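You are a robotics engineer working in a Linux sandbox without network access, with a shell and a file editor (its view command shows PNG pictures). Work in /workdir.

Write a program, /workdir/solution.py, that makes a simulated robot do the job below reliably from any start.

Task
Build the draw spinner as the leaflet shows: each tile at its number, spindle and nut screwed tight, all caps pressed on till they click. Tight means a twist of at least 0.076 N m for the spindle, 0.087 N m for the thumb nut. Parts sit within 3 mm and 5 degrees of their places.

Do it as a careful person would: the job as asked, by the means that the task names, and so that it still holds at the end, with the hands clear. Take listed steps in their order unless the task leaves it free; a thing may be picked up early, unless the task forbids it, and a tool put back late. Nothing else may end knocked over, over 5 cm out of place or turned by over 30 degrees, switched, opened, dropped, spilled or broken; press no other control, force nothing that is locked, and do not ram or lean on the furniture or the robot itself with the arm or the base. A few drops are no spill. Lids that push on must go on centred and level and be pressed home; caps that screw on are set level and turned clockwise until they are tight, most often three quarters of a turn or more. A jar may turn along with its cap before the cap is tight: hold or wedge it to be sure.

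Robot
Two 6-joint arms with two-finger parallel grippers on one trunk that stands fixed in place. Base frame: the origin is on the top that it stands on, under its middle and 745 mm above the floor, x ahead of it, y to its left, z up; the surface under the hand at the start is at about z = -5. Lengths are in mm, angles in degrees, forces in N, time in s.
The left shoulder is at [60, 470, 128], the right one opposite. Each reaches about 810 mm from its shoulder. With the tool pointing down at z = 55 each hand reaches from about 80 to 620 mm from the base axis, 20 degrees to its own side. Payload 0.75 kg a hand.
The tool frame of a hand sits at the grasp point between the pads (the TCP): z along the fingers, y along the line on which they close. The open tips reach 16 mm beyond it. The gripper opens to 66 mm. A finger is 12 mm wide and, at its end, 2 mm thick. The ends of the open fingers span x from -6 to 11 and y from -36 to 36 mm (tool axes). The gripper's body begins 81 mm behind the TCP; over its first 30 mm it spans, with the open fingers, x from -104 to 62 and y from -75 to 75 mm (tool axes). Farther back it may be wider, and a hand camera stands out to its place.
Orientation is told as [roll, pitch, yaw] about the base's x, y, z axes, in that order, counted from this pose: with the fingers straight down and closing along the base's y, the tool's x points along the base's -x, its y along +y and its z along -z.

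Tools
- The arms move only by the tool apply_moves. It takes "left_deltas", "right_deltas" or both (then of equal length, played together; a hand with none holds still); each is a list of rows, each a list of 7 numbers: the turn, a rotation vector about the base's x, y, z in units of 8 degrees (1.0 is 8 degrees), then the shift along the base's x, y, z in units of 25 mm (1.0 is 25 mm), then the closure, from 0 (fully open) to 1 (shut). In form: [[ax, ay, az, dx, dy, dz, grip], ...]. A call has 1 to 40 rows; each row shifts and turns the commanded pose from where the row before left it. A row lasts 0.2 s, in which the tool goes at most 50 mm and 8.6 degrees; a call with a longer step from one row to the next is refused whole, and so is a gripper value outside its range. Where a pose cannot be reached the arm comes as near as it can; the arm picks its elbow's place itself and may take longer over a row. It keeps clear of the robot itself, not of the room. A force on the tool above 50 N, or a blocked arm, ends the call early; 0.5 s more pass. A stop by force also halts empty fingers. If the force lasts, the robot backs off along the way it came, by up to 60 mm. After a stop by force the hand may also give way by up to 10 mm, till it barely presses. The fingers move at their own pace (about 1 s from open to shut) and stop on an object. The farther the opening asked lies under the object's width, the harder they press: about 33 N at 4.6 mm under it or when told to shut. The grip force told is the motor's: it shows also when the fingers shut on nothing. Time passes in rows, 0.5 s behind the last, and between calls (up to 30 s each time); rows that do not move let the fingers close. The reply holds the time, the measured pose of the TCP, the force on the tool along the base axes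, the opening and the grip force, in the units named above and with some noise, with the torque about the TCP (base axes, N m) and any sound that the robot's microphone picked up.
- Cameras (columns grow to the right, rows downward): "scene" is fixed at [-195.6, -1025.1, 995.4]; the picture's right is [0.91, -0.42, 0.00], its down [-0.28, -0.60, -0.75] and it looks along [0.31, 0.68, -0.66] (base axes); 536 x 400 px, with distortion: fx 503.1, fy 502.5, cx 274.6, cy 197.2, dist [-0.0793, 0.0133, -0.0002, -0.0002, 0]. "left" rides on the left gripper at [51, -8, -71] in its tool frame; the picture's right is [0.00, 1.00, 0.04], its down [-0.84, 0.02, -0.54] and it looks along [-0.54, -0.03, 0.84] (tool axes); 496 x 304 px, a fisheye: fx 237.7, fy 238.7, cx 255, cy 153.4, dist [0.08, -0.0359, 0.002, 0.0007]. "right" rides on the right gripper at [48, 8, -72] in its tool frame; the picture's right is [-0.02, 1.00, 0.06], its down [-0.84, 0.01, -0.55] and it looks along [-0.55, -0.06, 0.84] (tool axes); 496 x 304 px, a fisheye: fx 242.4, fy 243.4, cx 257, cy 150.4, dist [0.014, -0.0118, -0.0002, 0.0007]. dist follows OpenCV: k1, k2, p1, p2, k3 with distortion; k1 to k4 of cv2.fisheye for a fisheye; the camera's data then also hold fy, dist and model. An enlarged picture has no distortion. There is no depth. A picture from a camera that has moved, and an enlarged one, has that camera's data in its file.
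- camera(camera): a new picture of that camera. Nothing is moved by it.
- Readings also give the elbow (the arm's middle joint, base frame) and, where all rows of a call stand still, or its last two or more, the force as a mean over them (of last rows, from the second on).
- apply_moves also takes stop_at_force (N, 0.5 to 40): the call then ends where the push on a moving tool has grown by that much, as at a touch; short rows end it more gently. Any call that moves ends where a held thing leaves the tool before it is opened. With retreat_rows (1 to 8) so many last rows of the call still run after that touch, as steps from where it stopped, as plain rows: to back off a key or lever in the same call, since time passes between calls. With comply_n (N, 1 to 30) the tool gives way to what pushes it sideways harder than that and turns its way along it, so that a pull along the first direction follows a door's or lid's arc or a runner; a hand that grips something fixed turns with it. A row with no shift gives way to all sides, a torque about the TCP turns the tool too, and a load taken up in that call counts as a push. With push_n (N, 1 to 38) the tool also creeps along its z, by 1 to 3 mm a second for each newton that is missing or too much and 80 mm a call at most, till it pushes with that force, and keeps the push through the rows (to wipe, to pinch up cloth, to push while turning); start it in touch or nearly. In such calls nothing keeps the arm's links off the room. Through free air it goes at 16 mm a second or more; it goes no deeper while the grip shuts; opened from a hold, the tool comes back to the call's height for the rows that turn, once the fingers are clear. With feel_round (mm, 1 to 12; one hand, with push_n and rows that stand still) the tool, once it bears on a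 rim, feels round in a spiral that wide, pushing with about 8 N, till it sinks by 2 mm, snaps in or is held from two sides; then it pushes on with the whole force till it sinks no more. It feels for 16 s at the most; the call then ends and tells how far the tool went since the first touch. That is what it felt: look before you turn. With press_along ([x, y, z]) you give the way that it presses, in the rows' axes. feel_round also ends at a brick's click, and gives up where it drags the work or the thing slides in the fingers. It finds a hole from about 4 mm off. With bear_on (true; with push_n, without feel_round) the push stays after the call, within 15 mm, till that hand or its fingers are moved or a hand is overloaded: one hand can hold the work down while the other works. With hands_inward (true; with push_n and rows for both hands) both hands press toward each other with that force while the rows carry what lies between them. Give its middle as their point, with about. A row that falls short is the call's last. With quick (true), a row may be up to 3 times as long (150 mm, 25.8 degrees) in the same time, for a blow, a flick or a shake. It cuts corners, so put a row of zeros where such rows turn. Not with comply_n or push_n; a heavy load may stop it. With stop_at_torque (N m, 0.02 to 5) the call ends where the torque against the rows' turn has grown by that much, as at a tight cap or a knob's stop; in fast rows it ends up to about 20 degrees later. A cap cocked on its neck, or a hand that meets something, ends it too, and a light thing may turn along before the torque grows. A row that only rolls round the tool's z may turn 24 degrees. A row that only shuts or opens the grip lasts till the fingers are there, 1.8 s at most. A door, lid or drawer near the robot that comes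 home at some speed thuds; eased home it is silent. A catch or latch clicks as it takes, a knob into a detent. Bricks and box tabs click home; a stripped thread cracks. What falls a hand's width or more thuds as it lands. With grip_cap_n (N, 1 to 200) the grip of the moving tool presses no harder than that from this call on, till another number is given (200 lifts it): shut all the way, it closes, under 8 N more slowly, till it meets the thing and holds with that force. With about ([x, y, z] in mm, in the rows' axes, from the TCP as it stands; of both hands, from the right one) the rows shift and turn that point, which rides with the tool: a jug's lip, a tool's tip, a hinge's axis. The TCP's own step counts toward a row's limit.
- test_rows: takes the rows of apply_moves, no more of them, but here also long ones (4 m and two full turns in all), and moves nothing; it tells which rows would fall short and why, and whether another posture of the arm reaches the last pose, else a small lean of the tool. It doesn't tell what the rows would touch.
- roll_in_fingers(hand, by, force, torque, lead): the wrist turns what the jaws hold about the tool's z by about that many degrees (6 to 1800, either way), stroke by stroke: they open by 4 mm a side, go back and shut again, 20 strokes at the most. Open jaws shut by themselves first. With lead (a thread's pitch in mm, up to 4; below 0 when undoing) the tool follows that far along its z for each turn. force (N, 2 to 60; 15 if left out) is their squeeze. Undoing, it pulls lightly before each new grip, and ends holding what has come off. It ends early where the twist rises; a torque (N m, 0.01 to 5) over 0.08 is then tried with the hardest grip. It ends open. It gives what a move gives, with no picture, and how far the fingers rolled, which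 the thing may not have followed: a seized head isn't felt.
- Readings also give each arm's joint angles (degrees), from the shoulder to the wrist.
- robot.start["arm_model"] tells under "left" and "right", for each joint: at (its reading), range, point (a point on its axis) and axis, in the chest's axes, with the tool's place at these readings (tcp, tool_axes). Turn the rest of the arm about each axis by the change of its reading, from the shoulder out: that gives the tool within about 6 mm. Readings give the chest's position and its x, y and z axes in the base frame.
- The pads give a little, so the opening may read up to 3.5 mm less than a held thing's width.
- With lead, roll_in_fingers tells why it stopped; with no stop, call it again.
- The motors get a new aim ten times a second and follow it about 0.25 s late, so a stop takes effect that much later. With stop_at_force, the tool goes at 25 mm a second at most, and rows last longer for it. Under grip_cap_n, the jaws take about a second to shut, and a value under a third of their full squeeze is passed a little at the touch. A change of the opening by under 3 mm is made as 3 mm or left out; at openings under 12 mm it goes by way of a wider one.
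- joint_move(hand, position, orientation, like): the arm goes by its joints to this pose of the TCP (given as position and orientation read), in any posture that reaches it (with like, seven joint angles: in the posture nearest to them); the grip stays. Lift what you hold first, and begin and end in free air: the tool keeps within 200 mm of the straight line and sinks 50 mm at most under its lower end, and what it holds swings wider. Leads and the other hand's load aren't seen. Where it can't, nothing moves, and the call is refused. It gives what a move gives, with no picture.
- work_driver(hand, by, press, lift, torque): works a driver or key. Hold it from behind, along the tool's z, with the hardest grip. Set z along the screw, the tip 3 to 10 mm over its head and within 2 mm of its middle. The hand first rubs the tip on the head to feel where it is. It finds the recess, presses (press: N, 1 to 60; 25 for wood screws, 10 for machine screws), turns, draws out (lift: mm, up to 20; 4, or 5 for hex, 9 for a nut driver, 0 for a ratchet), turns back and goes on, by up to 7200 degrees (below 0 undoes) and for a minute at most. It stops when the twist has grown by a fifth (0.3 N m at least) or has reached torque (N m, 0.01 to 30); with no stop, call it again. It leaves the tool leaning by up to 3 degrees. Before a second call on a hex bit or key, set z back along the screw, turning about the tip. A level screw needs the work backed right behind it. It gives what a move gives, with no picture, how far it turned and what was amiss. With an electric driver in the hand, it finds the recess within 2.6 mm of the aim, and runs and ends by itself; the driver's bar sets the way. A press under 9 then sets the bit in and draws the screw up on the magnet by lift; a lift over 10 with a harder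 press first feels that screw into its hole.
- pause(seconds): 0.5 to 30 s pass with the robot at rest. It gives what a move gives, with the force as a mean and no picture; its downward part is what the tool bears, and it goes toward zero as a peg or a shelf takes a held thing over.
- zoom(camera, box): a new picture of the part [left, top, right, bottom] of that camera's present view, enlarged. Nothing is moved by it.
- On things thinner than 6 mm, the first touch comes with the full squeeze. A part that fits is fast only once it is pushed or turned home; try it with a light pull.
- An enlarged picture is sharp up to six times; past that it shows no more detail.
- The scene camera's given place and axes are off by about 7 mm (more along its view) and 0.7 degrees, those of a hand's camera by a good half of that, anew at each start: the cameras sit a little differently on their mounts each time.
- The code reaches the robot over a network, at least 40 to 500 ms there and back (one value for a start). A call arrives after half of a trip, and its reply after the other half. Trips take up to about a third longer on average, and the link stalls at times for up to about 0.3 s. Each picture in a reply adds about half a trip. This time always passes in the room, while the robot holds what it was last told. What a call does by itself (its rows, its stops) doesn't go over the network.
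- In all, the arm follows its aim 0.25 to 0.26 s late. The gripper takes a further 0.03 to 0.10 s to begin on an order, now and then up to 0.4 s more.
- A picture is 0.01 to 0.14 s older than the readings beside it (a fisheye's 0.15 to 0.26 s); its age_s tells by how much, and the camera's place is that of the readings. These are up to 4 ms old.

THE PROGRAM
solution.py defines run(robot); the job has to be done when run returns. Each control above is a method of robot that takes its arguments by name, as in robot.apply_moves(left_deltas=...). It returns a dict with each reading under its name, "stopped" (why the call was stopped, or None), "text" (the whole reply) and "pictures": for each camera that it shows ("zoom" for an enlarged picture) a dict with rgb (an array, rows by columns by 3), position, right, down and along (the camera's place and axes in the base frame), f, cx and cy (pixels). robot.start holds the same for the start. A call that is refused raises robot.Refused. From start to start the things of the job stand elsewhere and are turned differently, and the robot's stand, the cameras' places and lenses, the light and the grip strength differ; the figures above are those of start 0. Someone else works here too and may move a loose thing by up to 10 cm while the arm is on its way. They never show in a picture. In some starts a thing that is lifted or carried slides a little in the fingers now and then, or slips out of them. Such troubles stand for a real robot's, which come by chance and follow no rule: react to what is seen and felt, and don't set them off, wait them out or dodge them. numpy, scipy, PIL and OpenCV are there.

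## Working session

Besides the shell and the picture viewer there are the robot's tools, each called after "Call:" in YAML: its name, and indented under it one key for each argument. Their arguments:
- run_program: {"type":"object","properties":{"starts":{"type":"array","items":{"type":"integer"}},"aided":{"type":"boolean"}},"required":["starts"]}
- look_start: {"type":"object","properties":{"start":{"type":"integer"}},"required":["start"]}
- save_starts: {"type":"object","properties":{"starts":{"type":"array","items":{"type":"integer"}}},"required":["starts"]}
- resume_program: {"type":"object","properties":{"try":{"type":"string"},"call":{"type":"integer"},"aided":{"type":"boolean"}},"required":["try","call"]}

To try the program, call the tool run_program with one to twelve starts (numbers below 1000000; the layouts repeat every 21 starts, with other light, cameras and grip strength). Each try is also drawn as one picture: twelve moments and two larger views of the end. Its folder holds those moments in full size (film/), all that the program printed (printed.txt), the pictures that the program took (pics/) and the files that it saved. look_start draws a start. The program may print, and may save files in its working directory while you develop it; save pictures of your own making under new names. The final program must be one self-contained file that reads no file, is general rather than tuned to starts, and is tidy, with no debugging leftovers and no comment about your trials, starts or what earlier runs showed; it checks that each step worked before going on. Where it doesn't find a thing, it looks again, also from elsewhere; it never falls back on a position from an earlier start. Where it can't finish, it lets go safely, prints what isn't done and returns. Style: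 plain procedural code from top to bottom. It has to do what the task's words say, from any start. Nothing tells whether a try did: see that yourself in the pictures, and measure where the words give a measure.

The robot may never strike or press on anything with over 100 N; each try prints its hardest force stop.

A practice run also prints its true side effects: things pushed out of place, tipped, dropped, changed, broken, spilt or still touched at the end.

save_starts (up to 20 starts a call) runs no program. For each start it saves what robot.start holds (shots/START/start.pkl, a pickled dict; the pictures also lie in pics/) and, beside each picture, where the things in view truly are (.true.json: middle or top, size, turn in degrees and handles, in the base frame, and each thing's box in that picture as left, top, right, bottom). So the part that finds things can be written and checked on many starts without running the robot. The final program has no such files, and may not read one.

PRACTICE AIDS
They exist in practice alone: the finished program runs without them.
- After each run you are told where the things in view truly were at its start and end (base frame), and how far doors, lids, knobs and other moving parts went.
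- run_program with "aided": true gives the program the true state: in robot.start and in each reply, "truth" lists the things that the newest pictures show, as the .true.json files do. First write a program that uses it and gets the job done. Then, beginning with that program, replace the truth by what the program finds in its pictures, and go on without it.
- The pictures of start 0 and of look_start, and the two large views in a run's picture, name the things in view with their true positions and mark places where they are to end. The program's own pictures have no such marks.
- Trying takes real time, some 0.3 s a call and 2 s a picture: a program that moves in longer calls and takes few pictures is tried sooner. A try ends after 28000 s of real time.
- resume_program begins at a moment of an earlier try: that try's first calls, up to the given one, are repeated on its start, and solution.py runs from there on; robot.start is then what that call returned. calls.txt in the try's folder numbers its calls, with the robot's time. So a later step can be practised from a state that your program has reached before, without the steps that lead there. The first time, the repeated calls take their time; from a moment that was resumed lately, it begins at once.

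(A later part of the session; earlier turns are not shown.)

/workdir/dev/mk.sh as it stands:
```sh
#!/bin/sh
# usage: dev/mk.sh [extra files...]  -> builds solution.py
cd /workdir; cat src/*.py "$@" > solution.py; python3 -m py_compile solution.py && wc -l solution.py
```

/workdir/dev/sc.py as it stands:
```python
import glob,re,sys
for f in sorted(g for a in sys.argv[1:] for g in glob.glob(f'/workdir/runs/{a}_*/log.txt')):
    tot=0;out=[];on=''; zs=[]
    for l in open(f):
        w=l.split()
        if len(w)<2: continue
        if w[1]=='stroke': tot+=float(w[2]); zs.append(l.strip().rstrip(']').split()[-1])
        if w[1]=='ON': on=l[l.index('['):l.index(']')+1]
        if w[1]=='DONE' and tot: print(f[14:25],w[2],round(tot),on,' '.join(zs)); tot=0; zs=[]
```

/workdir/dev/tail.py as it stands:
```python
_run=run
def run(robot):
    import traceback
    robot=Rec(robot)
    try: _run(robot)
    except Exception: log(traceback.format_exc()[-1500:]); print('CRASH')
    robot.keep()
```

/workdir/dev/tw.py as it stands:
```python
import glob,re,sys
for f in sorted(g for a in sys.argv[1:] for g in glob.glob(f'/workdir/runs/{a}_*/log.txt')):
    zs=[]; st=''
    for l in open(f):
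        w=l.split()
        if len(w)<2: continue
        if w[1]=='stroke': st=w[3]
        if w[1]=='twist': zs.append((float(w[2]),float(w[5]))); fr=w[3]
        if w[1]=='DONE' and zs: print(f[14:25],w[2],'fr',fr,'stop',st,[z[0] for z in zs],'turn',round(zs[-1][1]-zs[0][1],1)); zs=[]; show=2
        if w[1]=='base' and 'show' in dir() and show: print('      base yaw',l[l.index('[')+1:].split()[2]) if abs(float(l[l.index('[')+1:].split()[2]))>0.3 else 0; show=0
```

Call:
run_program:
  starts: [75,76,77,78,79,80,81,82,83,84,85,86]

```text
start 75: the program ran to its end; ended at 2194 s after 1041 calls; force stops 0; side effects: none; picture: runs/042_start75/film.png
truly, at the start (base frame, mm): yellow team tile middle [459.0, 317.0, 7.0], turned 1.0 degrees; green team tile middle [519.0, 111.0, 7.0], turned -90.0 degrees; red team tile middle [173.0, 348.0, 7.0], turned 133.0 degrees; blue team tile middle [164.0, 109.0, 7.0], turned -2.0 degrees; purple team tile middle [451.0, -417.0, 7.0], turned -35.0 degrees; ball bearing middle [211.0, -380.0, 5.0], turned 90.0 degrees; spinner arrow middle [417.0, 174.0, 10.0], turned -134.0 degrees; white spacer middle [320.0, -295.0, 5.0], turned 101.0 degrees; brass stud cap middle [237.0, -212.0, 7.0], turned 174.0 degrees; brass stud cap middle [198.0, -281.0, 7.0], turned -30.0 degrees; brass stud cap middle [441.0, -207.0, 7.0], turned 6.0 degrees; brass stud cap middle [132.0, -333.0, 7.0], turned -172.0 degrees; brass stud cap middle [186.0, -58.0, 7.0], turned 15.0 degrees; spindle middle [370.0, -238.0, 10.0], turned 10.0 degrees; thumb nut middle [442.0, -520.0, 6.0], turned -128.0 degrees; green end cap middle [197.0, -425.0, 8.0], turned 1.0 degrees
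truly, at the end (base frame, mm): yellow team tile middle [283.0, -103.0, 32.0], turned -73.0 degrees; green team tile middle [305.0, -29.0, 32.0], turned -144.0 degrees; red team tile middle [384.0, -29.0, 32.0], turned 144.0 degrees; blue team tile middle [407.0, -103.0, 32.0], turned 72.0 degrees; purple team tile middle [345.0, -149.0, 32.0], turned 1.0 degrees; ball bearing middle [345.0, -82.0, 54.0], turned -99.0 degrees; spinner arrow middle [354.0, -85.0, 69.0], turned -15.0 degrees; white spacer middle [345.0, -82.0, 84.0], turned 134.0 degrees; brass stud cap middle [298.0, -18.0, 46.0], turned 180.0 degrees; brass stud cap middle [421.0, -107.0, 46.0], turned -28.0 degrees; brass stud cap middle [392.0, -18.0, 46.0], turned 4.0 degrees; brass stud cap middle [345.0, -163.0, 46.0], turned 98.0 degrees; brass stud cap middle [269.0, -108.0, 46.0], turned 2.0 degrees; spindle middle [345.0, -83.0, 69.0], turned 36.0 degrees; thumb nut middle [345.0, -83.0, 96.0], turned 99.0 degrees; green end cap middle [345.0, -83.0, 113.0], turned 171.0 degrees
The spinner is built.

start 76: the program ran to its end; ended at 1951 s after 1030 calls; force stops 0; side effects: none; picture: runs/042_start76/film.png
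truly, at the start (base frame, mm): yellow team tile middle [309.0, 367.0, -2.0], turned -102.0 degrees; green team tile middle [183.0, 349.0, -2.0], turned -114.0 degrees; red team tile middle [293.0, 200.0, -2.0], turned 100.0 degrees; blue team tile middle [439.0, -266.0, -2.0], turned -63.0 degrees; purple team tile middle [383.0, 250.0, -2.0], turned -76.0 degrees; ball bearing middle [203.0, -347.0, -4.0], turned 50.0 degrees; spinner arrow middle [21.0, 144.0, 1.0], turned 41.0 degrees; white spacer middle [415.0, -109.0, -4.0], turned -135.0 degrees; brass stud cap middle [79.0, -137.0, -3.0], turned 82.0 degrees; brass stud cap middle [86.0, -178.0, -3.0], turned -120.0 degrees; brass stud cap middle [122.0, -225.0, -3.0], turned 11.0 degrees; brass stud cap middle [253.0, -272.0, -3.0], turned 17.0 degrees; brass stud cap middle [316.0, -388.0, -3.0], turned 106.0 degrees; spindle middle [320.0, -209.0, 0.0], turned -148.0 degrees; thumb nut middle [114.0, 17.0, -3.0], turned 139.0 degrees; green end cap middle [205.0, -425.0, -1.0], turned -46.0 degrees
truly, at the end (base frame, mm): yellow team tile middle [208.0, -35.0, 23.0], turned -77.0 degrees; green team tile middle [240.0, 37.0, 23.0], turned -149.0 degrees; red team tile middle [317.0, 29.0, 23.0], turned 139.0 degrees; blue team tile middle [334.0, -47.0, 23.0], turned 66.0 degrees; purple team tile middle [267.0, -86.0, 23.0], turned -5.0 degrees; ball bearing middle [272.0, -20.0, 45.0], turned -70.0 degrees; spinner arrow middle [281.0, -24.0, 60.0], turned -23.0 degrees; white spacer middle [272.0, -20.0, 75.0], turned -168.0 degrees; brass stud cap middle [265.0, -100.0, 37.0], turned 62.0 degrees; brass stud cap middle [195.0, -38.0, 37.0], turned -137.0 degrees; brass stud cap middle [346.0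, -52.0, 37.0], turned 3.0 degrees; brass stud cap middle [232.0, 48.0, 37.0], turned 169.0 degrees; brass stud cap middle [326.0, 40.0, 37.0], turned -116.0 degrees; spindle middle [273.0, -20.0, 60.0], turned 112.0 degrees; thumb nut middle [273.0, -20.0, 87.0], turned -143.0 degrees; green end cap middle [273.0, -20.0, 103.0], turned 118.0 degrees
750 s: the stud cap is no longer where it was
The spinner is built.

start 77: the program ran to its end; ended at 1615 s after 977 calls; force stops 0; side effects: none; picture: runs/042_start77/film.png
truly, at the start (base frame, mm): yellow team tile middle [153.0, -234.0, 4.0], turned -86.0 degrees; green team tile middle [241.0, 243.0, 4.0], turned 66.0 degrees; red team tile middle [456.0, 458.0, 4.0], turned -165.0 degrees; blue team tile middle [115.0, 185.0, 4.0], turned 5.0 degrees; purple team tile middle [413.0, 215.0, 4.0], turned 48.0 degrees; ball bearing middle [427.0, -184.0, 2.0], turned -151.0 degrees; spinner arrow middle [54.0, 293.0, 7.0], turned 26.0 degrees; white spacer middle [329.0, -438.0, 2.0], turned 49.0 degrees; brass stud cap middle [105.0, -132.0, 4.0], turned 144.0 degrees; brass stud cap middle [376.0, -291.0, 4.0], turned 11.0 degrees; brass stud cap middle [301.0, -473.0, 4.0], turned -26.0 degrees; brass stud cap middle [337.0, -246.0, 4.0], turned -53.0 degrees; brass stud cap middle [454.0, -240.0, 4.0], turned -94.0 degrees; spindle middle [500.0, -149.0, 41.0], turned -65.0 degrees; thumb nut middle [419.0, -277.0, 3.0], turned -85.0 degrees; green end cap middle [302.0, -368.0, 6.0], turned -155.0 degrees
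truly, at the end (base frame, mm): yellow team tile middle [279.0, 2.0, 29.0], turned -80.0 degrees; green team tile middle [313.0, 71.0, 29.0], turned -152.0 degrees; red team tile middle [389.0, 61.0, 29.0], turned 136.0 degrees; blue team tile middle [403.0, -16.0, 29.0], turned 64.0 degrees; purple team tile middle [334.0, -51.0, 29.0], turned -8.0 degrees; ball bearing middle [344.0, 14.0, 51.0], turned -158.0 degrees; spinner arrow middle [352.0, 9.0, 66.0], turned -26.0 degrees; white spacer middle [343.0, 13.0, 81.0], turned -105.0 degrees; brass stud cap middle [306.0, 84.0, 43.0], turned -164.0 degrees; brass stud cap middle [265.0, -1.0, 43.0], turned 51.0 degrees; brass stud cap middle [333.0, -66.0, 43.0], turned 41.0 degrees; brass stud cap middle [416.0, -22.0, 43.0], turned -34.0 degrees; spindle middle [344.0, 13.0, 66.0], turned 50.0 degrees; thumb nut middle [344.0, 13.0, 93.0], turned 142.0 degrees; green end cap middle [344.0, 13.0, 110.0], turned 34.0 degrees
1089 s: the bearing is no longer where it was
The spinner is built.

start 78: the program ran to its end; ended at 2322 s after 1088 calls; force stops 0; side effects: none; picture: runs/042_start78/film.png
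truly, at the start (base frame, mm): yellow team tile middle [215.0, 405.0, 3.0], turned 107.0 degrees; green team tile middle [453.0, 236.0, 3.0], turned -20.0 degrees; red team tile middle [229.0, 245.0, 3.0], turned -148.0 degrees; blue team tile middle [357.0, 233.0, 3.0], turned 89.0 degrees; purple team tile middle [418.0, 378.0, 3.0], turned -153.0 degrees; ball bearing middle [243.0, -347.0, 1.0], turned 44.0 degrees; spinner arrow middle [566.0, -355.0, 6.0], turned -103.0 degrees; white spacer middle [268.0, -154.0, 1.0], turned 24.0 degrees; brass stud cap middle [374.0, -376.0, 2.0], turned -6.0 degrees; brass stud cap middle [166.0, -169.0, 2.0], turned -87.0 degrees; brass stud cap middle [250.0, -223.0, 2.0], turned -121.0 degrees; brass stud cap middle [373.0, -464.0, 2.0], turned -73.0 degrees; brass stud cap middle [171.0, -338.0, 2.0], turned -107.0 degrees; spindle middle [365.0, -191.0, 5.0], turned -29.0 degrees; thumb nut middle [462.0, -233.0, 2.0], turned 14.0 degrees; green end cap middle [350.0, -272.0, 4.0], turned 136.0 degrees
truly, at the end (base frame, mm): yellow team tile middle [278.0, 5.0, 28.0], turned -82.0 degrees; green team tile middle [316.0, 72.0, 28.0], turned -154.0 degrees; red team tile middle [392.0, 59.0, 28.0], turned 134.0 degrees; blue team tile middle [403.0, -19.0, 28.0], turned 62.0 degrees; purple team tile middle [332.0, -52.0, 28.0], turned -11.0 degrees; ball bearing middle [344.0, 12.0, 50.0], turned -85.0 degrees; spinner arrow middle [352.0, 8.0, 65.0], turned -29.0 degrees; white spacer middle [344.0, 13.0, 80.0], turned 1.0 degrees; brass stud cap middle [309.0, 85.0, 42.0], turned -41.0 degrees; brass stud cap middle [402.0, 68.0, 42.0], turned -72.0 degrees; brass stud cap middle [414.0, -25.0, 42.0],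 turned -134.0 degrees; brass stud cap middle [265.0, 2.0, 42.0], turned -21.0 degrees; brass stud cap middle [330.0, -66.0, 42.0], turned 166.0 degrees; spindle middle [344.0, 13.0, 65.0], turned 26.0 degrees; thumb nut middle [344.0, 13.0, 92.0], turned -123.0 degrees; green end cap middle [344.0, 13.0, 108.0], turned 156.0 degrees
1186 s: the right arm was stopped: stopped in row 5 (right hand): the held thing left the tool; the commanded pose is now the measured one
The spinner is built.

start 79: the program ran to its end; ended at 1747 s after 1022 calls; force stops 0; side effects: none; picture: runs/042_start79/film.png
truly, at the start (base frame, mm): yellow team tile middle [239.0, 247.0, 5.0], turned 8.0 degrees; green team tile middle [498.0, 398.0, 5.0], turned 95.0 degrees; red team tile middle [482.0, 248.0, 5.0], turned -13.0 degrees; blue team tile middle [295.0, 362.0, 5.0], turned -27.0 degrees; purple team tile middle [362.0, 205.0, 5.0], turned -113.0 degrees; ball bearing middle [246.0, -399.0, 3.0], turned -132.0 degrees; spinner arrow middle [422.0, -398.0, 8.0], turned 164.0 degrees; white spacer middle [435.0, -459.0, 3.0], turned 17.0 degrees; brass stud cap middle [302.0, -306.0, 5.0], turned -97.0 degrees; brass stud cap middle [292.0, -273.0, 5.0], turned 27.0 degrees; brass stud cap middle [197.0, -250.0, 5.0], turned 43.0 degrees; brass stud cap middle [342.0, -259.0, 5.0], turned -171.0 degrees; brass stud cap middle [301.0, -417.0, 5.0], turned -92.0 degrees; spindle middle [429.0, -292.0, 8.0], turned -78.0 degrees; thumb nut middle [329.0, -221.0, 4.0], turned -88.0 degrees; green end cap middle [204.0, -407.0, 7.0], turned 17.0 degrees
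truly, at the end (base frame, mm): yellow team tile middle [306.0, -73.0, 30.0], turned -38.0 degrees; green team tile middle [285.0, 2.0, 30.0], turned -110.0 degrees; red team tile middle [349.0, 45.0, 30.0], turned 178.0 degrees; blue team tile middle [410.0, -2.0, 30.0], turned 106.0 degrees; purple team tile middle [383.0, -75.0, 30.0], turned 34.0 degrees; ball bearing middle [346.0, -20.0, 52.0], turned 38.0 degrees; spinner arrow middle [355.0, -19.0, 67.0], turned 15.0 degrees; white spacer middle [347.0, -20.0, 82.0], turned 98.0 degrees; brass stud cap middle [271.0, 7.0, 44.0], turned -51.0 degrees; brass stud cap middle [297.0, -83.0, 44.0], turned 19.0 degrees; brass stud cap middle [423.0, 1.0, 44.0], turned 119.0 degrees; brass stud cap middle [349.0, 60.0, 44.0], turned -161.0 degrees; brass stud cap middle [391.0, -87.0, 44.0], turned -44.0 degrees; spindle middle [346.0, -20.0, 67.0], turned 60.0 degrees; thumb nut middle [346.0, -20.0, 95.0], turned 58.0 degrees; green end cap middle [346.0, -20.0, 111.0], turned -72.0 degrees
180 s: the left arm was stopped: stopped in row 5 (left hand): the held thing left the tool; the commanded pose is now the measured one
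1236 s: the right arm was stopped: stopped in row 5 (right hand): the held thing left the tool; the commanded pose is now the measured one
The spinner is built.

start 80: the program ran to its end; ended at 1724 s after 1061 calls; force stops 0; side effects: none; picture: runs/042_start80/film.png
truly, at the start (base frame, mm): yellow team tile middle [326.0, 254.0, 6.0], turned -119.0 degrees; green team tile middle [121.0, 210.0, 6.0], turned -65.0 degrees; red team tile middle [475.0, 407.0, 6.0], turned 69.0 degrees; blue team tile middle [342.0, 362.0, 6.0], turned 175.0 degrees; purple team tile middle [445.0, 260.0, 6.0], turned 61.0 degrees; ball bearing middle [362.0, -260.0, 4.0], turned 5.0 degrees; spinner arrow middle [384.0, -380.0, 9.0], turned 55.0 degrees; white spacer middle [97.0, -140.0, 4.0], turned -138.0 degrees; brass stud cap middle [307.0, -314.0, 5.0], turned 163.0 degrees; brass stud cap middle [83.0, -53.0, 5.0], turned -165.0 degrees; brass stud cap middle [115.0, -265.0, 5.0], turned 111.0 degrees; brass stud cap middle [146.0, -317.0, 5.0], turned -47.0 degrees; brass stud cap middle [245.0, -286.0, 5.0], turned 94.0 degrees; spindle middle [371.0, -170.0, 8.0], turned 53.0 degrees; thumb nut middle [180.0, -278.0, 5.0], turned -115.0 degrees; green end cap middle [290.0, -198.0, 7.0], turned -93.0 degrees
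truly, at the end (base frame, mm): yellow team tile middle [294.0, 37.0, 31.0], turned -55.0 degrees; green team tile middle [295.0, 114.0, 31.0], turned -127.0 degrees; red team tile middle [368.0, 138.0, 31.0], turned 161.0 degrees; blue team tile middle [413.0, 74.0, 31.0], turned 89.0 degrees; purple team tile middle [367.0, 13.0, 31.0], turned 17.0 degrees; ball bearing middle [347.0, 75.0, 53.0], turned 38.0 degrees; spinner arrow middle [356.0, 75.0, 68.0], turned -2.0 degrees; white spacer middle [348.0, 75.0, 83.0], turned -43.0 degrees; brass stud cap middle [282.0, 29.0, 45.0], turned -28.0 degrees; brass stud cap middle [284.0, 123.0, 45.0], turned 52.0 degrees; brass stud cap middle [374.0, 151.0, 45.0], turned 163.0 degrees; brass stud cap middle [371.0, -1.0, 45.0], turned 180.0 degrees; brass stud cap middle [427.0, 74.0, 45.0], turned 48.0 degrees; spindle middle [347.0, 75.0, 68.0], turned -33.0 degrees; thumb nut middle [347.0, 75.0, 95.0], turned 105.0 degrees; green end cap middle [347.0, 75.0, 111.0], turned 63.0 degrees
958 s: the spindle sits askew in the fingers
The spinner is built.

start 81: the program ran to its end; ended at 1636 s after 942 calls; force stops 0; side effects: none; picture: runs/042_start81/film.png
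truly, at the start (base frame, mm): yellow team tile middle [426.0, 387.0, 2.0], turned 10.0 degrees; green team tile middle [293.0, 146.0, 2.0], turned 112.0 degrees; red team tile middle [497.0, 265.0, 2.0], turned -172.0 degrees; blue team tile middle [168.0, 310.0, 2.0], turned 36.0 degrees; purple team tile middle [135.0, 107.0, 2.0], turned -99.0 degrees; ball bearing middle [423.0, -333.0, 0.0], turned -151.0 degrees; spinner arrow middle [518.0, -342.0, 5.0], turned -107.0 degrees; white spacer middle [524.0, -142.0, 0.0], turned -100.0 degrees; brass stud cap middle [363.0, -339.0, 2.0], turned -3.0 degrees; brass stud cap middle [325.0, -235.0, 2.0], turned 158.0 degrees; brass stud cap middle [344.0, -440.0, 2.0], turned -67.0 degrees; brass stud cap middle [476.0, -189.0, 2.0], turned -117.0 degrees; brass stud cap middle [250.0, -389.0, 2.0], turned -46.0 degrees; spindle middle [399.0, -251.0, 5.0], turned -164.0 degrees; thumb nut middle [219.0, -308.0, 1.0], turned 102.0 degrees; green end cap middle [228.0, -259.0, 4.0], turned 111.0 degrees
truly, at the end (base frame, mm): yellow team tile middle [300.0, -64.0, 27.0], turned -87.0 degrees; green team tile middle [341.0, 2.0, 27.0], turned -159.0 degrees; red team tile middle [416.0, -18.0, 27.0], turned 129.0 degrees; blue team tile middle [421.0, -96.0, 27.0], turned 58.0 degrees; purple team tile middle [350.0, -124.0, 27.0], turned -15.0 degrees; ball bearing middle [365.0, -60.0, 49.0], turned -117.0 degrees; spinner arrow middle [374.0, -65.0, 64.0], turned -33.0 degrees; white spacer middle [366.0, -60.0, 79.0], turned -156.0 degrees; brass stud cap middle [428.0, -10.0, 41.0], turned 7.0 degrees; brass stud cap middle [286.0, -65.0, 41.0], turned 177.0 degrees; brass stud cap middle [433.0,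 -103.0, 41.0], turned -24.0 degrees; brass stud cap middle [337.0, 14.0, 41.0], turned -36.0 degrees; brass stud cap middle [346.0, -138.0, 41.0], turned -16.0 degrees; spindle middle [366.0, -60.0, 64.0], turned 104.0 degrees; thumb nut middle [366.0, -60.0, 91.0], turned -43.0 degrees; green end cap middle [366.0, -60.0, 108.0], turned 129.0 degrees
The spinner is built.

start 82: the program ran to its end; ended at 1842 s after 1082 calls; force stops 0; side effects: none; picture: runs/042_start82/film.png
truly, at the start (base frame, mm): yellow team tile middle [429.0, 261.0, 7.0], turned 43.0 degrees; green team tile middle [154.0, 98.0, 7.0], turned 121.0 degrees; red team tile middle [458.0, 152.0, 7.0], turned -86.0 degrees; blue team tile middle [126.0, 308.0, 7.0], turned 45.0 degrees; purple team tile middle [471.0, -551.0, 7.0], turned -36.0 degrees; ball bearing middle [188.0, -524.0, 5.0], turned -55.0 degrees; spinner arrow middle [345.0, 133.0, 10.0], turned -103.0 degrees; white spacer middle [280.0, -372.0, 5.0], turned 112.0 degrees; brass stud cap middle [217.0, -318.0, 6.0], turned 91.0 degrees; brass stud cap middle [289.0, -296.0, 6.0], turned -71.0 degrees; brass stud cap middle [552.0, -348.0, 6.0], turned -67.0 degrees; brass stud cap middle [240.0, -396.0, 6.0], turned 82.0 degrees; brass stud cap middle [487.0, -245.0, 6.0], turned 6.0 degrees; spindle middle [407.0, -266.0, 9.0], turned -165.0 degrees; thumb nut middle [328.0, -360.0, 6.0], turned -96.0 degrees; green end cap middle [181.0, -369.0, 8.0], turned -50.0 degrees
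truly, at the end (base frame, mm): yellow team tile middle [282.0, -175.0, 32.0], turned -47.0 degrees; green team tile middle [272.0, -97.0, 32.0], turned -119.0 degrees; red team tile middle [342.0, -65.0, 32.0], turned 169.0 degrees; blue team tile middle [396.0, -121.0, 32.0], turned 97.0 degrees; purple team tile middle [359.0, -189.0, 32.0], turned 25.0 degrees; ball bearing middle [329.0, -129.0, 54.0], turned -58.0 degrees; spinner arrow middle [338.0, -128.0, 69.0], turned 7.0 degrees; white spacer middle [330.0, -129.0, 84.0], turned 154.0 degrees; brass stud cap middle [409.0, -119.0, 46.0], turned 98.0 degrees; brass stud cap middle [271.0, -184.0, 46.0], turned -57.0 degrees; brass stud cap middle [345.0, -51.0, 46.0], turned 57.0 degrees; brass stud cap middle [364.0, -202.0, 46.0], turned 63.0 degrees; brass stud cap middle [260.0, -91.0, 46.0], turned -23.0 degrees; spindle middle [330.0, -129.0, 69.0], turned 113.0 degrees; thumb nut middle [330.0, -129.0, 96.0], turned 102.0 degrees; green end cap middle [330.0, -129.0, 112.0], turned -67.0 degrees
The spinner is built.

start 83: the program ran to its end; ended at 1680 s after 1033 calls; force stops 0; side effects: none; picture: runs/042_start83/film.png
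truly, at the start (base frame, mm): yellow team tile middle [376.0, 359.0, 1.0], turned 163.0 degrees; green team tile middle [142.0, 308.0, 1.0], turned -179.0 degrees; red team tile middle [466.0, 163.0, 1.0], turned -122.0 degrees; blue team tile middle [560.0, -367.0, 1.0], turned -120.0 degrees; purple team tile middle [349.0, 214.0, 1.0], turned -81.0 degrees; ball bearing middle [247.0, -323.0, -1.0], turned -89.0 degrees; spinner arrow middle [235.0, 183.0, 4.0], turned -98.0 degrees; white spacer middle [140.0, -273.0, -1.0], turned -94.0 degrees; brass stud cap middle [313.0, -234.0, 0.0], turned 123.0 degrees; brass stud cap middle [362.0, -477.0, 0.0], turned -88.0 degrees; brass stud cap middle [291.0, -269.0, 0.0], turned -170.0 degrees; brass stud cap middle [287.0, -405.0, 0.0], turned -65.0 degrees; brass stud cap middle [466.0, -57.0, 0.0], turned 171.0 degrees; spindle middle [378.0, -260.0, 3.0], turned -37.0 degrees; thumb nut middle [394.0, -373.0, 0.0], turned -73.0 degrees; green end cap middle [306.0, -346.0, 2.0], turned 155.0 degrees
truly, at the end (base frame, mm): yellow team tile middle [257.0, -56.0, 26.0], turned -91.0 degrees; green team tile middle [303.0, 6.0, 26.0], turned -163.0 degrees; red team tile middle [377.0, -20.0, 26.0], turned 125.0 degrees; blue team tile middle [375.0, -97.0, 26.0], turned 53.0 degrees; purple team tile middle [300.0, -120.0, 26.0], turned -19.0 degrees; ball bearing middle [323.0, -57.0, 48.0], turned 60.0 degrees; spinner arrow middle [329.0, -63.0, 63.0], turned -37.0 degrees; white spacer middle [322.0, -58.0, 78.0], turned -34.0 degrees; brass stud cap middle [388.0, -12.0, 40.0], turned 158.0 degrees; brass stud cap middle [242.0, -56.0, 40.0], turned -13.0 degrees; brass stud cap middle [299.0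, 19.0, 40.0], turned -30.0 degrees; brass stud cap middle [386.0, -106.0, 40.0], turned -28.0 degrees; brass stud cap middle [296.0, -133.0, 40.0], turned -119.0 degrees; spindle middle [322.0, -58.0, 63.0], turned 155.0 degrees; thumb nut middle [322.0, -57.0, 90.0], turned 3.0 degrees; green end cap middle [322.0, -57.0, 106.0], turned -175.0 degrees
931 s: the spindle sits askew in the fingers
1387 s: the right arm was stopped: stopped in row 10 (right hand): the held thing left the tool; the commanded pose is now the measured one
The spinner is built.

start 84: the program ran to its end; ended at 1612 s after 977 calls; force stops 0; side effects: none; picture: runs/042_start84/film.png
truly, at the start (base frame, mm): yellow team tile middle [147.0, 90.0, 2.0], turned 39.0 degrees; green team tile middle [396.0, 376.0, 2.0], turned -73.0 degrees; red team tile middle [175.0, 331.0, 2.0], turned 67.0 degrees; blue team tile middle [498.0, 120.0, 2.0], turned 101.0 degrees; purple team tile middle [380.0, -400.0, 2.0], turned 45.0 degrees; ball bearing middle [245.0, -357.0, 0.0], turned 1.0 degrees; spinner arrow middle [327.0, 145.0, 5.0], turned -47.0 degrees; white spacer middle [115.0, -235.0, 0.0], turned -53.0 degrees; brass stud cap middle [110.0, -132.0, 2.0], turned -93.0 degrees; brass stud cap middle [202.0, -231.0, 2.0], turned -73.0 degrees; brass stud cap middle [171.0, -223.0, 2.0], turned 29.0 degrees; brass stud cap middle [60.0, -315.0, 2.0], turned -143.0 degrees; brass stud cap middle [362.0, -521.0, 2.0], turned -67.0 degrees; spindle middle [418.0, -234.0, 39.0], turned -88.0 degrees; thumb nut middle [360.0, -258.0, 1.0], turned -113.0 degrees; green end cap middle [196.0, -461.0, 4.0], turned 166.0 degrees
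truly, at the end (base frame, mm): yellow team tile middle [274.0, -96.0, 27.0], turned -90.0 degrees; green team tile middle [319.0, -32.0, 27.0], turned -162.0 degrees; red team tile middle [392.0, -56.0, 27.0], turned 126.0 degrees; blue team tile middle [394.0, -134.0, 27.0], turned 55.0 degrees; purple team tile middle [320.0, -158.0, 27.0], turned -17.0 degrees; ball bearing middle [340.0, -94.0, 49.0], turned -134.0 degrees; spinner arrow middle [347.0, -100.0, 64.0], turned -35.0 degrees; white spacer middle [340.0, -95.0, 79.0], turned -115.0 degrees; brass stud cap middle [314.0, -19.0, 41.0], turned -104.0 degrees; brass stud cap middle [404.0, -47.0, 41.0], turned 70.0 degrees; brass stud cap middle [405.0, -141.0, 41.0], turned -38.0 degrees; brass stud cap middle [316.0, -171.0, 41.0], turned -37.0 degrees; brass stud cap middle [260.0, -96.0, 41.0], turned -6.0 degrees; spindle middle [340.0, -95.0, 64.0], turned 38.0 degrees; thumb nut middle [340.0, -95.0, 92.0], turned 31.0 degrees; green end cap middle [340.0, -95.0, 108.0], turned -59.0 degrees
211 s: the tile is no longer where it was
The spinner is built.

start 85: the program ran to its end; ended at 1881 s after 1076 calls; force stops 0; side effects: none; picture: runs/042_start85/film.png
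truly, at the start (base frame, mm): yellow team tile middle [342.0, 265.0, -2.0], turned 100.0 degrees; green team tile middle [245.0, 246.0, -2.0], turned -180.0 degrees; red team tile middle [495.0, -266.0, -2.0], turned 66.0 degrees; blue team tile middle [416.0, 294.0, -2.0], turned -65.0 degrees; purple team tile middle [249.0, 417.0, -2.0], turned 43.0 degrees; ball bearing middle [302.0, -277.0, -4.0], turned 18.0 degrees; spinner arrow middle [416.0, 474.0, 1.0], turned 135.0 degrees; white spacer middle [208.0, -197.0, -4.0], turned -20.0 degrees; brass stud cap middle [147.0, 57.0, -2.0], turned 8.0 degrees; brass stud cap middle [296.0, -335.0, -2.0], turned 117.0 degrees; brass stud cap middle [262.0, -129.0, -2.0], turned -142.0 degrees; brass stud cap middle [283.0, -234.0, -2.0], turned -63.0 degrees; brass stud cap middle [392.0, -215.0, -2.0], turned 69.0 degrees; spindle middle [394.0, -100.0, 1.0], turned -11.0 degrees; thumb nut middle [70.0, -198.0, -3.0], turned 179.0 degrees; green end cap middle [105.0, -329.0, 0.0], turned -24.0 degrees
truly, at the end (base frame, mm): yellow team tile middle [244.0, 71.0, 23.0], turned -91.0 degrees; green team tile middle [291.0, 133.0, 23.0], turned -163.0 degrees; red team tile middle [364.0, 107.0, 23.0], turned 125.0 degrees; blue team tile middle [363.0, 30.0, 23.0], turned 53.0 degrees; purple team tile middle [288.0, 7.0, 23.0], turned -19.0 degrees; ball bearing middle [310.0, 69.0, 45.0], turned 107.0 degrees; spinner arrow middle [317.0, 65.0, 60.0], turned -37.0 degrees; white spacer middle [310.0, 70.0, 75.0], turned 130.0 degrees; brass stud cap middle [230.0, 71.0, 37.0], turned 7.0 degrees; brass stud cap middle [284.0, -6.0, 37.0], turned 158.0 degrees; brass stud cap middle [287.0, 146.0,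 37.0], turned -113.0 degrees; brass stud cap middle [374.0, 21.0, 37.0], turned -56.0 degrees; brass stud cap middle [376.0, 115.0, 37.0], turned 116.0 degrees; spindle middle [310.0, 70.0, 60.0], turned 89.0 degrees; thumb nut middle [310.0, 70.0, 88.0], turned -21.0 degrees; green end cap middle [310.0, 70.0, 104.0], turned 124.0 degrees
The spinner is built.

start 86: the program ran to its end; ended at 1612 s after 1003 calls; force stops 0; side effects: none; picture: runs/042_start86/film.png
truly, at the start (base frame, mm): yellow team tile middle [137.0, 267.0, 2.0], turned -150.0 degrees; green team tile middle [437.0, 288.0, 2.0], turned 158.0 degrees; red team tile middle [-14.0, 256.0, 2.0], turned 34.0 degrees; blue team tile middle [264.0, 383.0, 2.0], turned -82.0 degrees; purple team tile middle [324.0, 221.0, 2.0], turned -98.0 degrees; ball bearing middle [145.0, -231.0, 0.0], turned 97.0 degrees; spinner arrow middle [283.0, -492.0, 5.0], turned -32.0 degrees; white spacer middle [419.0, -87.0, 0.0], turned 63.0 degrees; brass stud cap middle [233.0, -398.0, 2.0], turned 152.0 degrees; brass stud cap middle [184.0, -185.0, 2.0], turned -69.0 degrees; brass stud cap middle [400.0, 156.0, 2.0], turned -92.0 degrees; brass stud cap middle [324.0, -306.0, 2.0], turned -112.0 degrees; brass stud cap middle [173.0, -291.0, 2.0], turned 76.0 degrees; spindle middle [363.0, -251.0, 5.0], turned -98.0 degrees; thumb nut middle [109.0, -106.0, 1.0], turned 165.0 degrees; green end cap middle [254.0, -293.0, 4.0], turned 93.0 degrees
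truly, at the end (base frame, mm): yellow team tile middle [212.0, 60.0, 27.0], turned -139.0 degrees; green team tile middle [289.0, 67.0, 27.0], turned 149.0 degrees; red team tile middle [319.0, -4.0, 27.0], turned 77.0 degrees; blue team tile middle [261.0, -56.0, 27.0], turned 5.0 degrees; purple team tile middle [194.0, -15.0, 27.0], turned -67.0 degrees; ball bearing middle [255.0, 10.0, 50.0], turned -41.0 degrees; spinner arrow middle [255.0, 1.0, 65.0], turned -85.0 degrees; white spacer middle [255.0, 11.0, 80.0], turned 44.0 degrees; brass stud cap middle [181.0, -21.0, 42.0], turned -155.0 degrees; brass stud cap middle [333.0, -8.0, 42.0], turned 7.0 degrees; brass stud cap middle [296.0, 79.0, 42.0], turned 71.0 degrees; brass stud cap middle [202.0, 71.0, 42.0], turned -56.0 degrees; brass stud cap middle [262.0, -69.0, 42.0], turned 82.0 degrees; spindle middle [255.0, 11.0, 65.0], turned 121.0 degrees; thumb nut middle [255.0, 11.0, 92.0], turned -25.0 degrees; green end cap middle [255.0, 11.0, 108.0], turned -151.0 degrees
The spinner is built.
```

View /workdir/runs/042_start77/film.png

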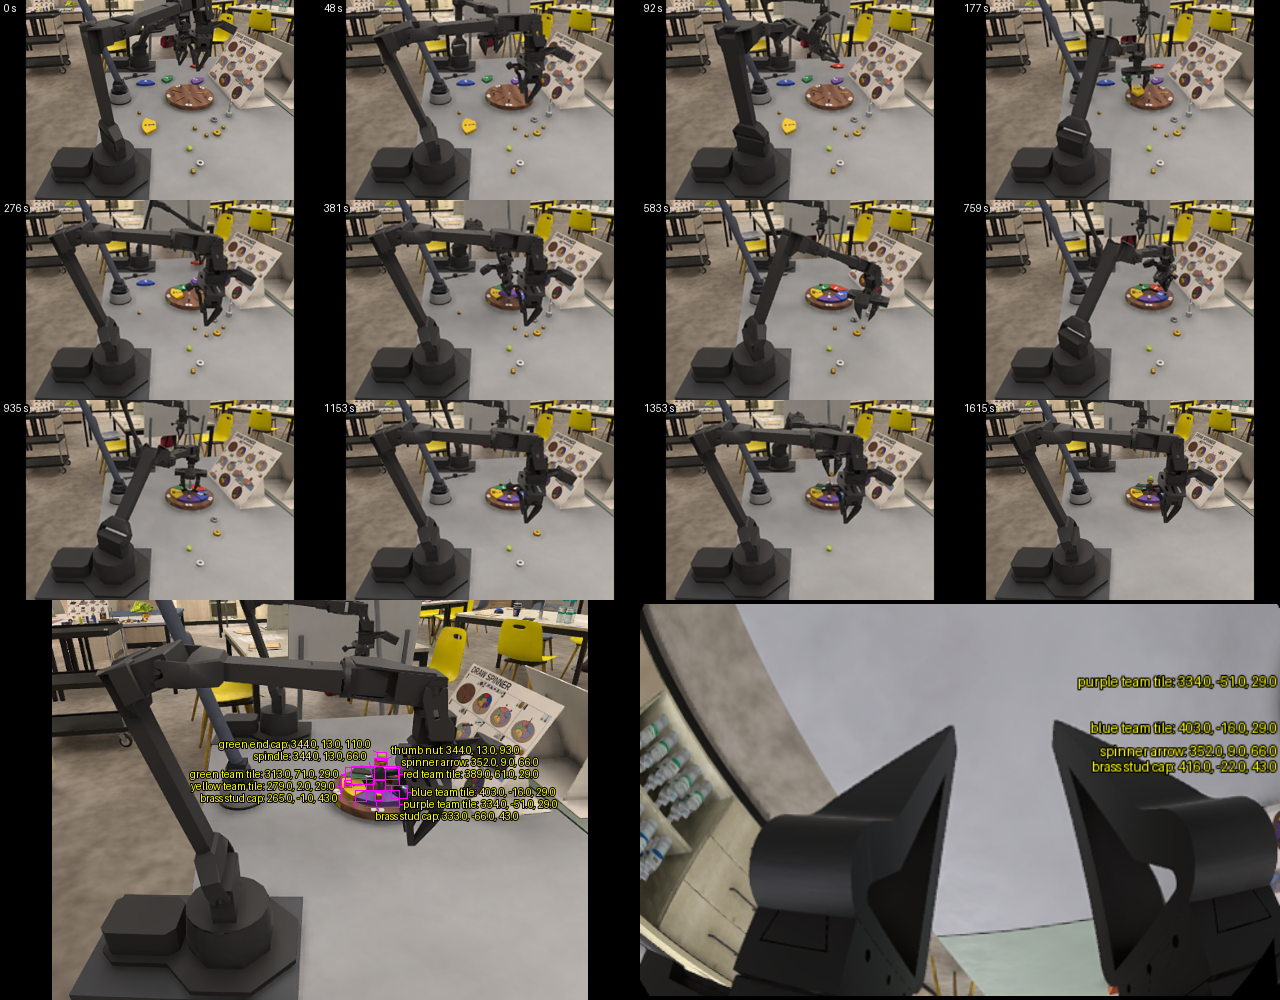

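```bash
cd /workdir; cp solution.py dev/final_042.py; ls runs/042_start77; ls runs/042_start77/film; ls runs/042_start77/pics/*.png | tail -6; tail -5 runs/042_start77/calls.txt | cut -c1-250
```

```text
calls.txt
film
film.png
pics
printed.txt
solution.py
00_0s.png
01_48s.png
02_92s.png
03_177s.png
04_276s.png
05_381s.png
06_583s.png
07_759s.png
08_935s.png
09_1153s.png
10_1353s.png
11_1615s.png
runs/042_start77/pics/903_zoom.png
runs/042_start77/pics/909_zoom.png
runs/042_start77/pics/910_zoom.png
runs/042_start77/pics/980_zoom.png
runs/042_start77/pics/986_zoom.png
runs/042_start77/pics/998_zoom.png
973 1607.2 s apply_moves
974 1608.3 s apply_moves
975 1610.3 s apply_moves
976 1611.5 s apply_moves
977 1615.1 s apply_moves
```

```bash
cd /workdir/runs/042_start77/pics; python3 - <<'E'
import glob,cv2,numpy as np
fs=sorted(glob.glob('*_zoom.png'),key=lambda f:int(f.split('_')[0]))[-6:]
ims=[cv2.resize(cv2.imread(f),(480,480)) for f in fs]; print(fs)
cv2.imwrite('/workdir/dev/out/a.png',np.vstack([np.hstack(ims[:3]),np.hstack(ims[3:])]))
E
```

```text
['986_zoom.png', '998_zoom.png', '1004_zoom.png', '1005_zoom.png', '1019_zoom.png', '1025_zoom.png']
```

View /workdir/dev/out/a.png

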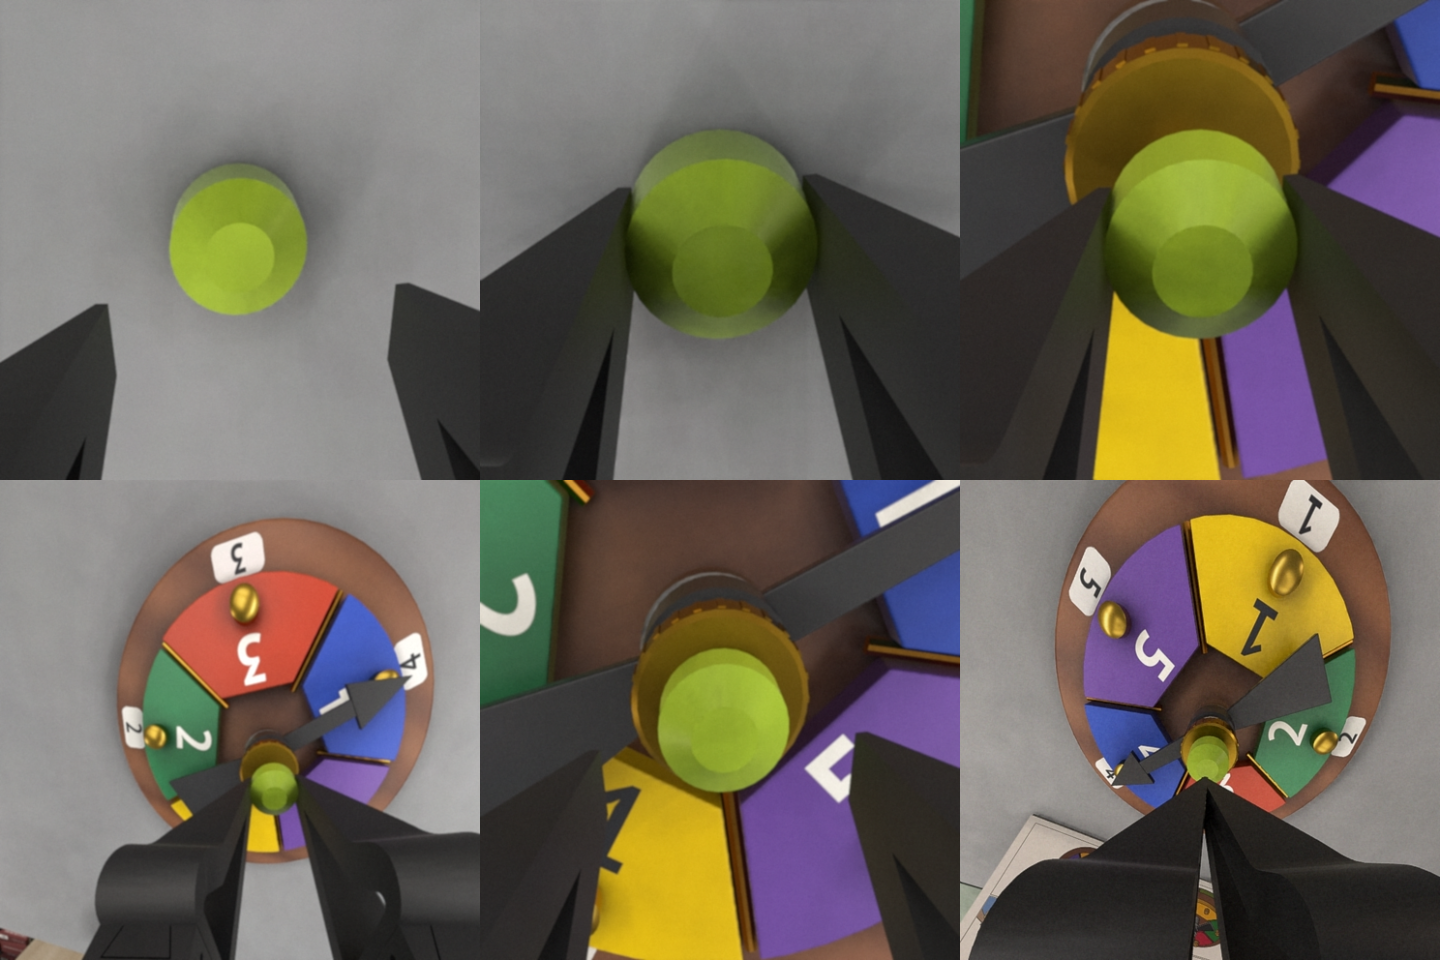

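```bash
cd /workdir; grep -oh "heard: [^|]*" runs/0{33,34,36,40}_*/log.txt | sort | uniq -c; cd dev; python3 tw.py 040 2>&1 | tail -26; python3 sc.py 040 2>&1 | tail -14; cd ..; dev/mk.sh dev/rec.py dev/tail.py
```

```text
    159 heard: snap
      8 heard: snap 
040_start55 thumb fr 0.14 stop -0.22 [0.23, 0.22, 0.53] turn 2.2
040_start63 spindle fr 0.1 stop -0.21 [0.16, 0.16, 0.43] turn 2.5
040_start63 thumb fr 0.11 stop -0.22 [0.14, 0.23, 0.27, 0.35] turn 4.0
040_start65 spindle fr 0.13 stop -0.23 [0.19, 0.34] turn 1.5
040_start65 thumb fr 0.15 stop -0.23 [0.16, 0.23, 0.69] turn 2.1
040_start66 spindle fr 0.1 stop -0.18 [0.24, 0.39] turn 0.8
040_start66 thumb fr 0.12 stop -0.21 [0.19, 0.23, 0.32] turn 2.7
040_start67 spindle fr 0.1 stop -0.18 [0.18, 0.17, 0.41] turn 2.6
040_start67 thumb fr 0.14 stop -0.16 [0.18, 0.54] turn 1.0
040_start68 spindle fr 0.15 stop -0.21 [0.19, 0.42] turn 1.1
040_start68 thumb fr 0.15 stop -0.21 [0.25, 0.56] turn 1.1
      base yaw -2.
040_start69 spindle fr 0.08 stop -0.18 [0.13, 0.26, 0.46] turn 2.2
040_start69 thumb fr 0.08 stop -0.16 [0.16, 0.22, 0.18, 0.16, 0.19, 0.37] turn 7.0
      base yaw -0.6
040_start70 spindle fr 0.12 stop -0.23 [0.2, 0.19, 0.28, 0.23, 0.28, 0.37] turn 6.8
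040_start70 thumb fr 0.12 stop -0.15 [0.31, 0.31, 0.18, 0.24, 0.22, 0.15, 0.1, 0.13, 0.1, 0.18, 0.26, 0.37] turn 16.6
040_start71 spindle fr 0.08 stop -0.19 [0.13, 0.14, 0.38] turn 2.4
040_start71 thumb fr 0.11 stop -0.15 [0.17, 0.25, 0.59] turn 1.9
040_start72 spindle fr 0.08 stop -0.21 [0.15, 0.23, 0.29] turn 2.5
040_start72 thumb fr 0.11 stop -0.16 [0.15, 0.54] turn 1.0
040_start73 spindle fr 0.09 stop -0.14 [0.23, 0.18, 0.21, 0.21, 0.23, 0.35] turn 7.0
040_start73 thumb fr 0.12 stop -0.26 [0.2, 0.26, 0.68] turn 2.2
      base yaw -0.4
040_start74 spindle fr 0.12 stop -0.25 [0.19, 0.24, 0.16, 0.26, 0.28, 0.31, 0.24, 0.38] turn 10.5
040_start74 thumb fr 0.14 stop -0.17 [0.37] turn 0.0
040_start68 spindle 2164 [-0.  -0.3 -0.3] 29.6 31.1 29.5 27.8 24.9 25.9 25.2
040_start68 thumb 2164 [-0.3  0.1 -1.1] 90. 90.9 89. 87.8 86.5 83.3 84.6
040_start69 spindle 2165 [ 0.3 -0.6 -0.4] 30.1 30.9 29.3 27.1 26.7 25.5 24.6
040_start69 thumb 2168 [ 0.3 -0.5 -0.1] 89.2 88.4 87.6 86.5 85.6 84.6 82.7
040_start70 spindle 2179 [ 0.3  0.6 -0. ] 29.4 27.4 28.7 27.9 26.9 24.1 24.6
040_start70 thumb 2191 [-0.4 -0.3  1.5] 89.3 87.1 85.4 87.4 85.1 83.4 82.6
040_start71 spindle 2163 [ 0.2  1.  -0. ] 29.6 30.7 28.6 27.9 27.2 25.9 25.2
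040_start71 thumb 2166 [-0.1  0.2  0.1] 88.8 88.9 87.1 88.2 85.7 84.4 82.6
040_start72 spindle 2172 [-0.4 -0.2  0.5] 31.5 29.1 29.3 26.2 25.5 24.8 25.3
040_start72 thumb 2165 [-0.4  0.2 -0.1] 90.2 89. 87.9 86.8 85. 84.1 82.8
040_start73 spindle 2172 [-0.6  0.4 -0.9] 30.2 29.7 29.2 26.6 25.6 25.3 24.2
040_start73 thumb 2168 [-0.5  0.  -0.6] 90.6 89.6 89.4 89.3 86. 83.6 83.6
040_start74 spindle 2176 [0.4 0.4 0.2] 31.4 28.7 28.3 26.5 26.8 23.2 23.9
040_start74 thumb 2132 [ 0.6 -0.1  0.3] 90.8 87.6 86.8 86.5 85.6 84.9 85.1
1855 solution.py
```

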